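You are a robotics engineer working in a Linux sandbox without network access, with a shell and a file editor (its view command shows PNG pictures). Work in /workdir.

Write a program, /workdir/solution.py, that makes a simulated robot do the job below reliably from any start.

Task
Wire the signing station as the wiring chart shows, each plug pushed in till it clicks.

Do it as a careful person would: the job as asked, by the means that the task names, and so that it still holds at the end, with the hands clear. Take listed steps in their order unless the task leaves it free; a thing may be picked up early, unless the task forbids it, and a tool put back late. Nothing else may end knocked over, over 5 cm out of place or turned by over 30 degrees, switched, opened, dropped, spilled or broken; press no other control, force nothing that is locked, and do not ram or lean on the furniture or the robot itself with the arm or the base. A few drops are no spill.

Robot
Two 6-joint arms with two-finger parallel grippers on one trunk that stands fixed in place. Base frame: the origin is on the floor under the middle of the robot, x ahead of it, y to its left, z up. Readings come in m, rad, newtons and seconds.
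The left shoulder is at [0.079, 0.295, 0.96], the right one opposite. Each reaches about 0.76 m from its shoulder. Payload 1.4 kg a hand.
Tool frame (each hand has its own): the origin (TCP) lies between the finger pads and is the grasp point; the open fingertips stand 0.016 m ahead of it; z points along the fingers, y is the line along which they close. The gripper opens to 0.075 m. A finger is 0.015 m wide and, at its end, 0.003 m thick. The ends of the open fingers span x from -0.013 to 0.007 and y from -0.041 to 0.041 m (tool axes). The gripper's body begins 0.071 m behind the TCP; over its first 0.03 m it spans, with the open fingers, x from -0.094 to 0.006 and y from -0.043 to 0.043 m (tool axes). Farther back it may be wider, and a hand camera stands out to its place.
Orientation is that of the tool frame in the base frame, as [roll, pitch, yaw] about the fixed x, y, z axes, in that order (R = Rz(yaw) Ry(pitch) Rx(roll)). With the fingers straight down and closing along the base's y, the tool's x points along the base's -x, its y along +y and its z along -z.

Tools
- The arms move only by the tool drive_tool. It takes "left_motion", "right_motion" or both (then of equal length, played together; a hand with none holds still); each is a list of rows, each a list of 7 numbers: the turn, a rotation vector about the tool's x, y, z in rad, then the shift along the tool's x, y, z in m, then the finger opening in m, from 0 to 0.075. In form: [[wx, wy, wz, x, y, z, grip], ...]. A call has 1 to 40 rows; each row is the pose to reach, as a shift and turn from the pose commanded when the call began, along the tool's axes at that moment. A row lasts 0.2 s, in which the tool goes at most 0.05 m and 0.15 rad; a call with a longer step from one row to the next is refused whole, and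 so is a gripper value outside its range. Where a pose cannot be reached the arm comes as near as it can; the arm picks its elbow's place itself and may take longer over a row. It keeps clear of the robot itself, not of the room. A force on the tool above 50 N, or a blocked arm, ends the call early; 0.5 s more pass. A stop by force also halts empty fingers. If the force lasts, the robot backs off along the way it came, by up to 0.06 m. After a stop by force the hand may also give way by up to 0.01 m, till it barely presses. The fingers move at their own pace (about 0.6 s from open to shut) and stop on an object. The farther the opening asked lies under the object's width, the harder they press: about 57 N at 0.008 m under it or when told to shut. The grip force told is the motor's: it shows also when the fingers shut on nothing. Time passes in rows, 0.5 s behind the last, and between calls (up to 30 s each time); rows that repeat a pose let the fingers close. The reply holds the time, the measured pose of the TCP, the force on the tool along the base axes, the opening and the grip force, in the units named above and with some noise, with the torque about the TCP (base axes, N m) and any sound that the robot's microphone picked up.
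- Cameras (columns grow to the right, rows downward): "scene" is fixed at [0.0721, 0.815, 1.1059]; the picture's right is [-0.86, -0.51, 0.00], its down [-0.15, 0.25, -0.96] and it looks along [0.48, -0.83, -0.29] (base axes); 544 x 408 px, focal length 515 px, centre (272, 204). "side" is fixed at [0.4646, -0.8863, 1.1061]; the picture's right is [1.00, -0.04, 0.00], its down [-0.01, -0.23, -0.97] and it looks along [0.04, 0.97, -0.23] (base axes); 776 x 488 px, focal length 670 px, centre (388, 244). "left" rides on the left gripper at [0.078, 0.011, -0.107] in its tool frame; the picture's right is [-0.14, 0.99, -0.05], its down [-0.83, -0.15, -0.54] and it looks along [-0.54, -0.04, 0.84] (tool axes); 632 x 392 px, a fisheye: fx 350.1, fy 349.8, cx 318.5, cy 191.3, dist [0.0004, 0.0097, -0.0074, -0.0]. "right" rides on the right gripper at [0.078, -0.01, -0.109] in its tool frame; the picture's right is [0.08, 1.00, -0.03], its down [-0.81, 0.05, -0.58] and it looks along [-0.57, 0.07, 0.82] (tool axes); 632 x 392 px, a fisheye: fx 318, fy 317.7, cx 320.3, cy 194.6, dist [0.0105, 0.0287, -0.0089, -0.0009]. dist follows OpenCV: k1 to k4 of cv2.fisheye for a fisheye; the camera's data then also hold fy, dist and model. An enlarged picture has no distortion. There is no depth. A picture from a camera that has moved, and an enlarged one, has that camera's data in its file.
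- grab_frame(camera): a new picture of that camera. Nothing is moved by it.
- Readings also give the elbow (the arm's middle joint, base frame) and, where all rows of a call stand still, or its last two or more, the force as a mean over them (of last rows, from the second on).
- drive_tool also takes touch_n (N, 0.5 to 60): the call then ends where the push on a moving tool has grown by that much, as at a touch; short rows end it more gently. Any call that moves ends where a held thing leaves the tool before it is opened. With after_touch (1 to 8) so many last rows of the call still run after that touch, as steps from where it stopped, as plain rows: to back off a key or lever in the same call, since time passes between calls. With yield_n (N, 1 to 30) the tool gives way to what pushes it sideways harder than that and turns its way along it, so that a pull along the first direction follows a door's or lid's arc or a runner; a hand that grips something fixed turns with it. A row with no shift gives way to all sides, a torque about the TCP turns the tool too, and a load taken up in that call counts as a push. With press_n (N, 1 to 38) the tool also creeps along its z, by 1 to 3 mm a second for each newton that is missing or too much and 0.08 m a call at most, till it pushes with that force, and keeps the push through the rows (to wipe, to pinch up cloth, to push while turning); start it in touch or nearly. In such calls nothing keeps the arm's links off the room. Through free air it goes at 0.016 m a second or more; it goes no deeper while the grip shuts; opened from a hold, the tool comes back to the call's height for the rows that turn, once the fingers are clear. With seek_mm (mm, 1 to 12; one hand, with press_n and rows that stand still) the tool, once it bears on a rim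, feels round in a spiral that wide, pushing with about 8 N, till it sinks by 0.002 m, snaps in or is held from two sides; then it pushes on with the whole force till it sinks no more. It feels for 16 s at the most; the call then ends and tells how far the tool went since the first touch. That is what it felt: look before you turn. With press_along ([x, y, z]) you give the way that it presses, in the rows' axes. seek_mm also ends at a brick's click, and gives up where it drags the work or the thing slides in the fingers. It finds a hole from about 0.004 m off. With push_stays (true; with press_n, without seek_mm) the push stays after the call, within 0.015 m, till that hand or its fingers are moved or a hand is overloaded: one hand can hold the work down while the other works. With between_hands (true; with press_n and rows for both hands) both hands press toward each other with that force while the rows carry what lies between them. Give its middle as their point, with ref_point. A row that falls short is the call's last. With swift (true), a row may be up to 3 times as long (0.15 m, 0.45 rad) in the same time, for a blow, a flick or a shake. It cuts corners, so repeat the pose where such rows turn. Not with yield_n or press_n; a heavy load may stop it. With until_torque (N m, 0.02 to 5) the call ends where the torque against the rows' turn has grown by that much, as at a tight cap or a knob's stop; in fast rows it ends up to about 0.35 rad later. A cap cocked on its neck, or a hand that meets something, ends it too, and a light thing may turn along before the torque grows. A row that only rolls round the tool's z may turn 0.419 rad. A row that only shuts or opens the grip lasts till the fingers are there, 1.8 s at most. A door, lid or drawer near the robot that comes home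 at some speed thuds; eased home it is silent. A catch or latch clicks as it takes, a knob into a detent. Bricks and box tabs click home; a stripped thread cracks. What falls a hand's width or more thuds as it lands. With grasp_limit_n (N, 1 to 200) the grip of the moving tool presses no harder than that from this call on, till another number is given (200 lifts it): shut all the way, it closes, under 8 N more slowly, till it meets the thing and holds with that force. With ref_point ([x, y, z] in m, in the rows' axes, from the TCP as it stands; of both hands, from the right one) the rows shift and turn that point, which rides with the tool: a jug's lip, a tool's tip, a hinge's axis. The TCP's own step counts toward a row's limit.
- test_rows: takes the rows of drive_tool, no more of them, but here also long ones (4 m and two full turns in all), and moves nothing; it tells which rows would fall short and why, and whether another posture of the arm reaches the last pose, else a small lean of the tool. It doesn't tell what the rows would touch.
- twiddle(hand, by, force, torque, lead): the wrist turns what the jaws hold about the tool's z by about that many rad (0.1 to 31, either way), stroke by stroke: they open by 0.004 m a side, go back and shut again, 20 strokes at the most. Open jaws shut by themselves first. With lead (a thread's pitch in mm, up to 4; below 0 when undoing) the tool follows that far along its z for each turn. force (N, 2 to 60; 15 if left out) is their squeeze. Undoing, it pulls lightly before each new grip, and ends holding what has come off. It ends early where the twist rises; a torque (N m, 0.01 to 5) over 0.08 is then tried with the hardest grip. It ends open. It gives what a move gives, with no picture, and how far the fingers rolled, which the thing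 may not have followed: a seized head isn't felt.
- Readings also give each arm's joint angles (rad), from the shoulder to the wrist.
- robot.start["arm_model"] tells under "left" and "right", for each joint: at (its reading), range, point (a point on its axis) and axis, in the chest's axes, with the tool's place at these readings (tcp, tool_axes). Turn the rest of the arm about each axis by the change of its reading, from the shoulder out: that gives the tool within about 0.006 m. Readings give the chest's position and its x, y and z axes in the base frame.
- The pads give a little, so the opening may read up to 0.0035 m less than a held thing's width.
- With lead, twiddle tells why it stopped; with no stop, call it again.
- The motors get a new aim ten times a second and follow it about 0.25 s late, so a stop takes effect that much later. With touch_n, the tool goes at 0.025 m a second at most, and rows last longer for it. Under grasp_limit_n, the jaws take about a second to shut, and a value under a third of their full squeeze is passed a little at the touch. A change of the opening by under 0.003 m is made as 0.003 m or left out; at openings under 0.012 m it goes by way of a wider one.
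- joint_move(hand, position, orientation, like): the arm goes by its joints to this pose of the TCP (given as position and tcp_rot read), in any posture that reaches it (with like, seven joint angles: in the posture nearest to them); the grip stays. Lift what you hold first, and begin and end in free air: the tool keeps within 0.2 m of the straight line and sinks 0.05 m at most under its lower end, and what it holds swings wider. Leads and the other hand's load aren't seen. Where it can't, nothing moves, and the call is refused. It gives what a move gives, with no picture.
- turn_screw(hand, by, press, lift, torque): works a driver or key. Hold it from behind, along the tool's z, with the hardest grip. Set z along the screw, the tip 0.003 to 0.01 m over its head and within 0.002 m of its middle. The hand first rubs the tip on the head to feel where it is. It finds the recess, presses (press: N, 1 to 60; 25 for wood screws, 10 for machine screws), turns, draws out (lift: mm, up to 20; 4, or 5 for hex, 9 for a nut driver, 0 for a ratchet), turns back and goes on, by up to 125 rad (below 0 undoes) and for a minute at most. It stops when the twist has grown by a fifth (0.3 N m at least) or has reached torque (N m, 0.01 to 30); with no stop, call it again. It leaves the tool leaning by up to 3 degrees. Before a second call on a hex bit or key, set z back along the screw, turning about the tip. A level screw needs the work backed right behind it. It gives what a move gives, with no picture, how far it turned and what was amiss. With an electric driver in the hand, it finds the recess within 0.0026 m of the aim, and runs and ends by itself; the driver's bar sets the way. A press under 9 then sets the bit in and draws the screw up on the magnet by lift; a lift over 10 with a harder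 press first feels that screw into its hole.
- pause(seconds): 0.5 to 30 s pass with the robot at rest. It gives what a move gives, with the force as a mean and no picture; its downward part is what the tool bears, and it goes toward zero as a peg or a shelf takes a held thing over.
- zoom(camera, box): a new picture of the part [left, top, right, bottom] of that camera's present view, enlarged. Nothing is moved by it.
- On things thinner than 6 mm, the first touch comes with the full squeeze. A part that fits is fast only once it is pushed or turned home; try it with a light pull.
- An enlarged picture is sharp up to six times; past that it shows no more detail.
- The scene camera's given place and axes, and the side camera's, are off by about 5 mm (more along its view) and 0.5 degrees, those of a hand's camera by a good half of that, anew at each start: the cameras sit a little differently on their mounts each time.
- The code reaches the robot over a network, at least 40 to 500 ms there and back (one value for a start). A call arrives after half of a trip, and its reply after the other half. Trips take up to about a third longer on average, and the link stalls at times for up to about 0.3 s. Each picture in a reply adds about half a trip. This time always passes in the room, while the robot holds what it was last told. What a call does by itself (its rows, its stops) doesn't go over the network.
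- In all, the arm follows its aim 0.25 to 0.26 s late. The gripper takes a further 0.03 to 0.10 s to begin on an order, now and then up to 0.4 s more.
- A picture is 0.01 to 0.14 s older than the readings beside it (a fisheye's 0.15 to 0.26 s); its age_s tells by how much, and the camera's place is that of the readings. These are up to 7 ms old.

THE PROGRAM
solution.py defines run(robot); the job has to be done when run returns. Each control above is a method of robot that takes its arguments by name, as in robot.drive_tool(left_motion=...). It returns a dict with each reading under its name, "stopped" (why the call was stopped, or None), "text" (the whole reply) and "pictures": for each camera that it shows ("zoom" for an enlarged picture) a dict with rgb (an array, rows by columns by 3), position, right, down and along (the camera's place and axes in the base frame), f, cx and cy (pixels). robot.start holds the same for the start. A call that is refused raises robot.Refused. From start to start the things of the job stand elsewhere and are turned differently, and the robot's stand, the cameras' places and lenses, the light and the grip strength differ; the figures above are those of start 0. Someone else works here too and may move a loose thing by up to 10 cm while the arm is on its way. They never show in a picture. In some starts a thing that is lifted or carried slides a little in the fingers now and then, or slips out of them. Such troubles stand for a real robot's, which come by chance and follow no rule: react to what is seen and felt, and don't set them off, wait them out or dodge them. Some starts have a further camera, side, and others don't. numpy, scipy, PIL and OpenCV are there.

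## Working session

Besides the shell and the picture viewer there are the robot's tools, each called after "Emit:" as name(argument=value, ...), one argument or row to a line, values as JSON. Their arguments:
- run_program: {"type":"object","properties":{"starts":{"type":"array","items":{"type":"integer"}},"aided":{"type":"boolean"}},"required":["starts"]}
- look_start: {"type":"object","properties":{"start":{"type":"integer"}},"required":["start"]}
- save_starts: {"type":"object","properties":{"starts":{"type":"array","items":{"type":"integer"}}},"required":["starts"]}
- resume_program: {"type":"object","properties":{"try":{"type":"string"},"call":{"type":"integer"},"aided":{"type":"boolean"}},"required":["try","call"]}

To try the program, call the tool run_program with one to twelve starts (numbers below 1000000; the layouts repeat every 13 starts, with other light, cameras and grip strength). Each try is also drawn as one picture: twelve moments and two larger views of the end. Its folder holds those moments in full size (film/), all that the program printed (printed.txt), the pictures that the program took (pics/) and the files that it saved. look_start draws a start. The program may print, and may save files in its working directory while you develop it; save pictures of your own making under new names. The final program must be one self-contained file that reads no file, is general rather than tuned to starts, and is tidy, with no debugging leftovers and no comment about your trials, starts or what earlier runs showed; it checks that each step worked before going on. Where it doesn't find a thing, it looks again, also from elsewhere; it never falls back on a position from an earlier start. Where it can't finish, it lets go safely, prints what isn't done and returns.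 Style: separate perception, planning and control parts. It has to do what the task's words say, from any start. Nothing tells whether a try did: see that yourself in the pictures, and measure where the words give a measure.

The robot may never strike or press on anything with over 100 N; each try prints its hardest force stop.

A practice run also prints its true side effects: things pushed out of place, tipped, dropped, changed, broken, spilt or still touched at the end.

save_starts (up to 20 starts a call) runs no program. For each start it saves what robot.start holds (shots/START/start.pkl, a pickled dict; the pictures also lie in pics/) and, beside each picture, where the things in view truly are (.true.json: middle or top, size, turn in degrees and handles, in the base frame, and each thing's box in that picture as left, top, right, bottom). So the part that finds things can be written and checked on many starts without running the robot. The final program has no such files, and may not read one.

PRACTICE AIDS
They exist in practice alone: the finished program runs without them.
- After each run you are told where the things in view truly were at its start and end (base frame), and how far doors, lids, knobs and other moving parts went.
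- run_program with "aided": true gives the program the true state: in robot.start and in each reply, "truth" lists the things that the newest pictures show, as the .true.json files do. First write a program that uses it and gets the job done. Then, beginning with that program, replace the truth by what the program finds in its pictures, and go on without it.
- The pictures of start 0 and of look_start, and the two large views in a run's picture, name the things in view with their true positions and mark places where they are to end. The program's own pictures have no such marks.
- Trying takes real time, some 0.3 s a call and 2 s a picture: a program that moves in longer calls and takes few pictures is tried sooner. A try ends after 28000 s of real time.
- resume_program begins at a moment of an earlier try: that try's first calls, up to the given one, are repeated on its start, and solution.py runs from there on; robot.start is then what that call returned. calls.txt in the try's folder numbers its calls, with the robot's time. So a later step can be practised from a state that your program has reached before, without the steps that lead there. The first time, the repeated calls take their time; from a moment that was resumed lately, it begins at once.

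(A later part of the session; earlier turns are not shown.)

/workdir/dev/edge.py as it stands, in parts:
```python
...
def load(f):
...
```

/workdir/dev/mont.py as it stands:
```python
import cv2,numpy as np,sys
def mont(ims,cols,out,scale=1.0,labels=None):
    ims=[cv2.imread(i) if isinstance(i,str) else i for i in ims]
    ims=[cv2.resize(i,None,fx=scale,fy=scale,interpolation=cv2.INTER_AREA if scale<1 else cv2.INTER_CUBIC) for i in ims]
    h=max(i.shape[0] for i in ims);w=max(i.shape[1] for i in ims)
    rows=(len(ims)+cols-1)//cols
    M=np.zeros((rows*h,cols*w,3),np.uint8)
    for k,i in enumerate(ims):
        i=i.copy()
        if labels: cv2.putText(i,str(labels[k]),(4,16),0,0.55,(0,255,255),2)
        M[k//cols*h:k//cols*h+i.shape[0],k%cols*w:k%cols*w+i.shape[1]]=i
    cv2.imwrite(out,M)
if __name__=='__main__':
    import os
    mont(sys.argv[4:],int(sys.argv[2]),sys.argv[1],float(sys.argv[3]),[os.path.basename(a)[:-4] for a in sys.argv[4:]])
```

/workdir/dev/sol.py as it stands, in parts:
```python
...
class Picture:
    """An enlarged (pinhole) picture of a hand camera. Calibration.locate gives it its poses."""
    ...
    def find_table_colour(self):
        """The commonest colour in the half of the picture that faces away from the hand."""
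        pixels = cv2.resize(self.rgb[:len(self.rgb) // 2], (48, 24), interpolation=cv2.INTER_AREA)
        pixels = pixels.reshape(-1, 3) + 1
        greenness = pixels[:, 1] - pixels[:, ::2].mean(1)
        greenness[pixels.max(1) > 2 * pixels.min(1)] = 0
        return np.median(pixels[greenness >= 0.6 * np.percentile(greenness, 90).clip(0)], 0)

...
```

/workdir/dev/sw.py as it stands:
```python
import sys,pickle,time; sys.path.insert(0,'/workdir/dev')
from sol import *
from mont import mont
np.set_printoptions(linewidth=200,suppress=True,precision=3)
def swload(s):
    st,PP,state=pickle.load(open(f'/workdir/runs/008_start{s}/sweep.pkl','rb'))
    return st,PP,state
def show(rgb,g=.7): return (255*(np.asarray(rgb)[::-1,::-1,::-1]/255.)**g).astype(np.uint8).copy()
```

View /workdir/v/a.png

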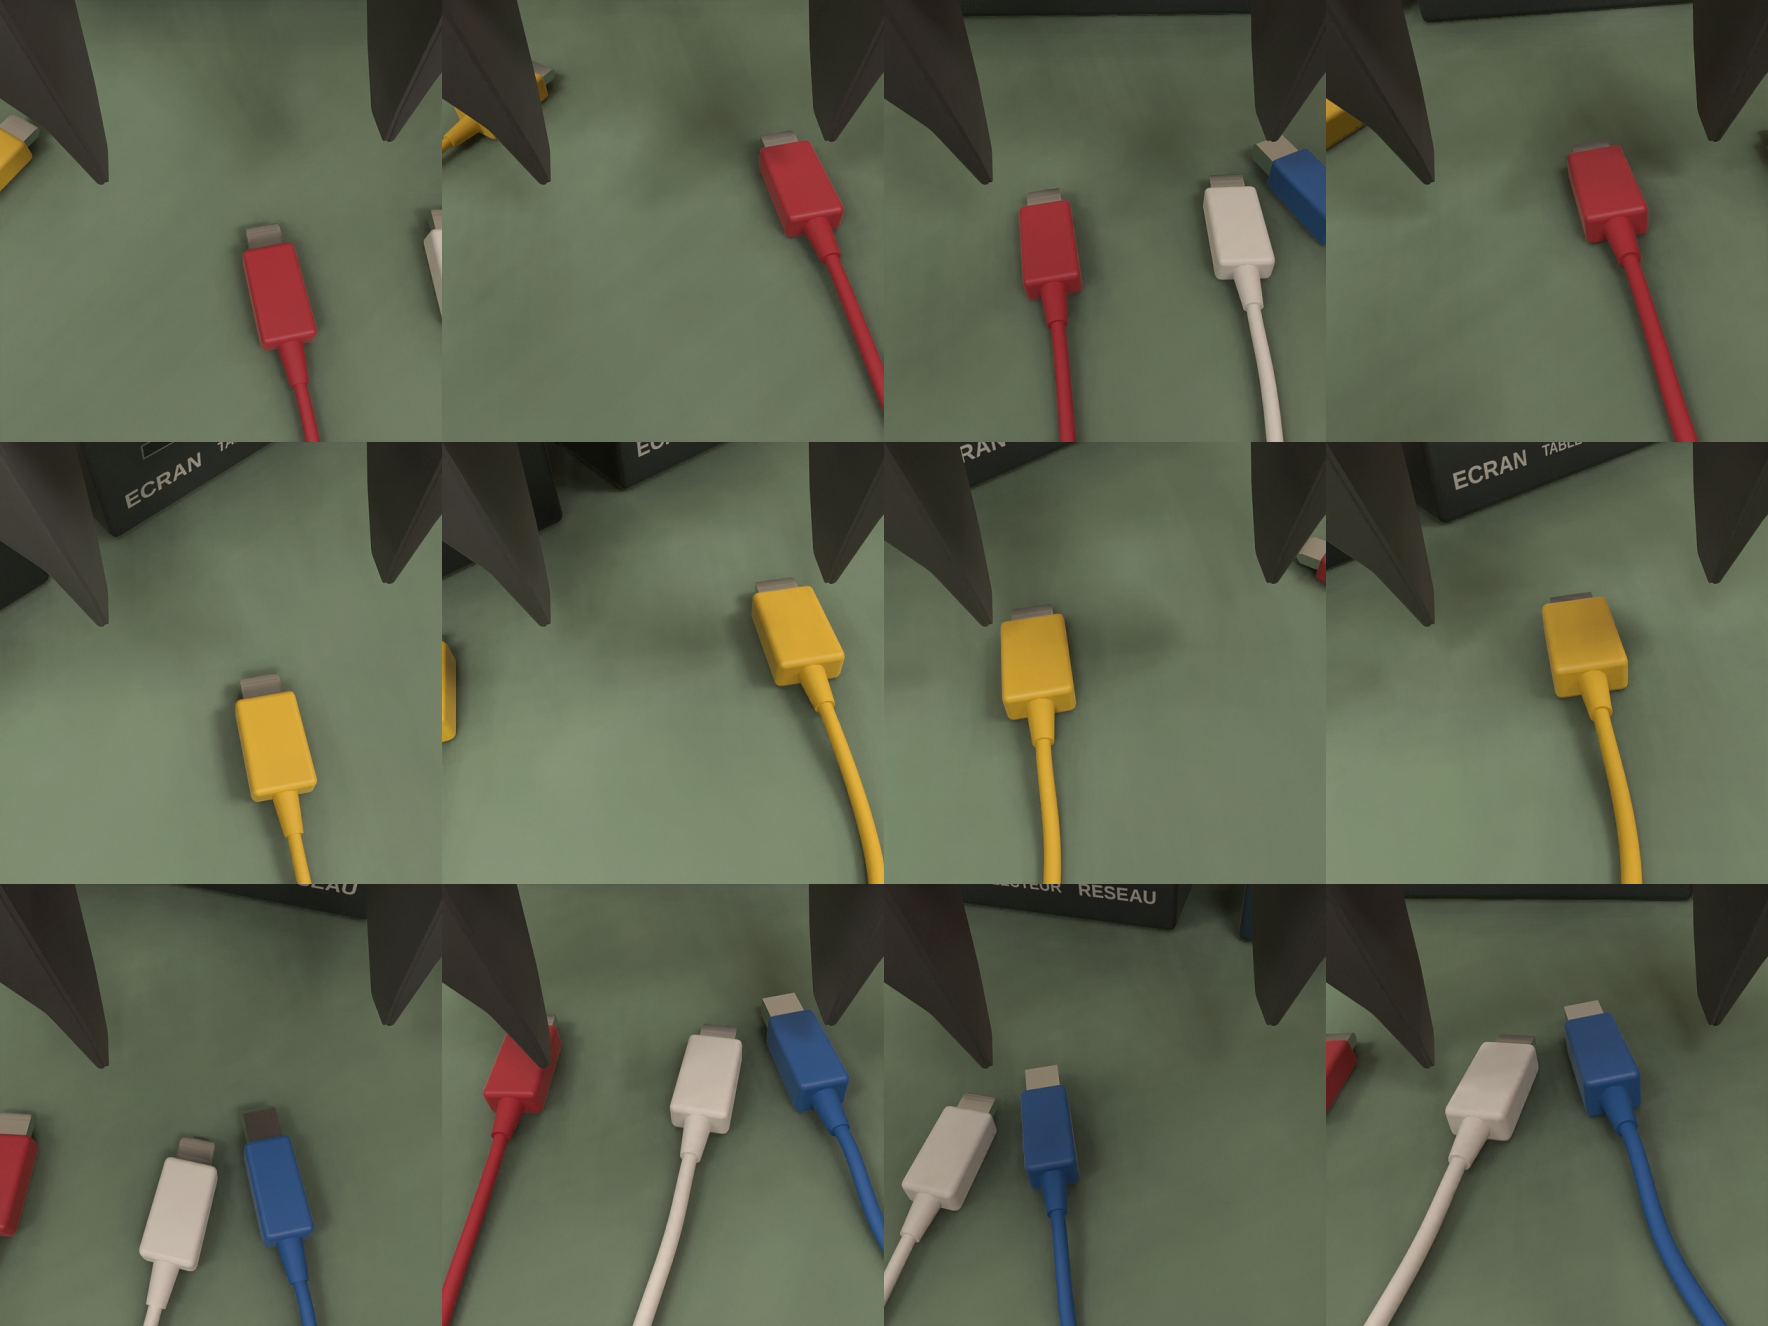

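```bash
cd /workdir && export OMP_NUM_THREADS=1 OPENBLAS_NUM_THREADS=1 && python3 - <<'E'
import sys,json; sys.path.insert(0,'dev')
from sw import *
R={c:[] for c in ('white','yellow','red','blue')};T=[];ims=[]
for s in range(20):
    st=pickle.load(open(f'shots/{s}/start.pkl','rb'))
    for side in ('left','right'):
        d=st['pictures'][side];rgb=d['rgb'].astype(np.float32)
        class O: pass
        o=O();o.rgb=rgb;tc=Picture.find_table_colour(o);T.append(tc)
        b=rgb*np.float32([.8,1,.8])/tc
        ims.append(show(d['rgb'],1))
        for t in json.load(open(f'shots/{s}/pics/000_{side}.true.json'))['things']:
            if t['name'].endswith('plug') and 'box' in t:
                l,tp,r,bt=t['box'];c=t['name'].split()[0]
                if min(l,tp)<2 or r>630: continue
                px=b[tp:bt,l:r].reshape(-1,3);m=px.mean(1)
                key={'white':px.min(1),'yellow':(px[:,0]+px[:,1])/2-px[:,2],'red':px[:,0]-px[:,1],'blue':px[:,2]-px[:,0]}[c]
                v=np.median(px[key>np.percentile(key,80)],0)
                if np.percentile(key,90)>(1 if c=='white' else .3): R[c].append(v)
T=np.array(T);print('table',np.percentile(T[:,1],[0,10,50,90,100]),np.percentile(T[:,0]/T[:,1],[0,10,50,90,100]),np.percentile(T[:,2]/T[:,1],[0,10,50,90,100]))
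for c,v in R.items():
    v=np.array(v);print(c,len(v));print(np.percentile(np.c_[v,v/v.max(1,keepdims=True)],[0,10,50,90,100],axis=0).T)
mont(ims,6,'v/a.png',.5)
E
```

```text
table [100.703 110.53  134.41  152.967 159.078] [0.792 0.821 0.863 0.924 0.964] [0.69  0.717 0.771 0.83  0.886]
white 65
[[1.266 1.342 1.497 1.692 1.797]
 [1.306 1.385 1.565 1.776 1.877]
 [1.168 1.295 1.459 1.668 1.731]
 [0.855 0.937 0.958 0.981 1.   ]
 [0.974 1.    1.    1.    1.   ]
 [0.878 0.909 0.93  0.961 1.   ]]
yellow 68
[[1.161 1.311 1.491 1.622 1.697]
 [1.029 1.131 1.328 1.443 1.513]
 [0.12  0.18  0.287 0.392 0.509]
 [0.993 1.    1.    1.    1.   ]
 [0.812 0.835 0.877 0.938 1.   ]
 [0.09  0.121 0.197 0.268 0.351]]
red 69
[[0.921 1.004 1.128 1.322 1.448]
 [0.288 0.332 0.403 0.453 0.494]
 [0.152 0.225 0.312 0.408 0.511]
 [1.    1.    1.    1.    1.   ]
 [0.25  0.313 0.338 0.381 0.425]
 [0.15  0.198 0.27  0.35  0.38 ]]
blue 77
[[0.265 0.32  0.358 0.409 0.429]
 [0.465 0.564 0.623 0.714 0.805]
 [0.656 0.959 1.112 1.276 1.35 ]
 [0.25  0.291 0.323 0.368 0.472]
 [0.525 0.538 0.568 0.616 0.708]
 [1.    1.    1.    1.    1.   ]]
```

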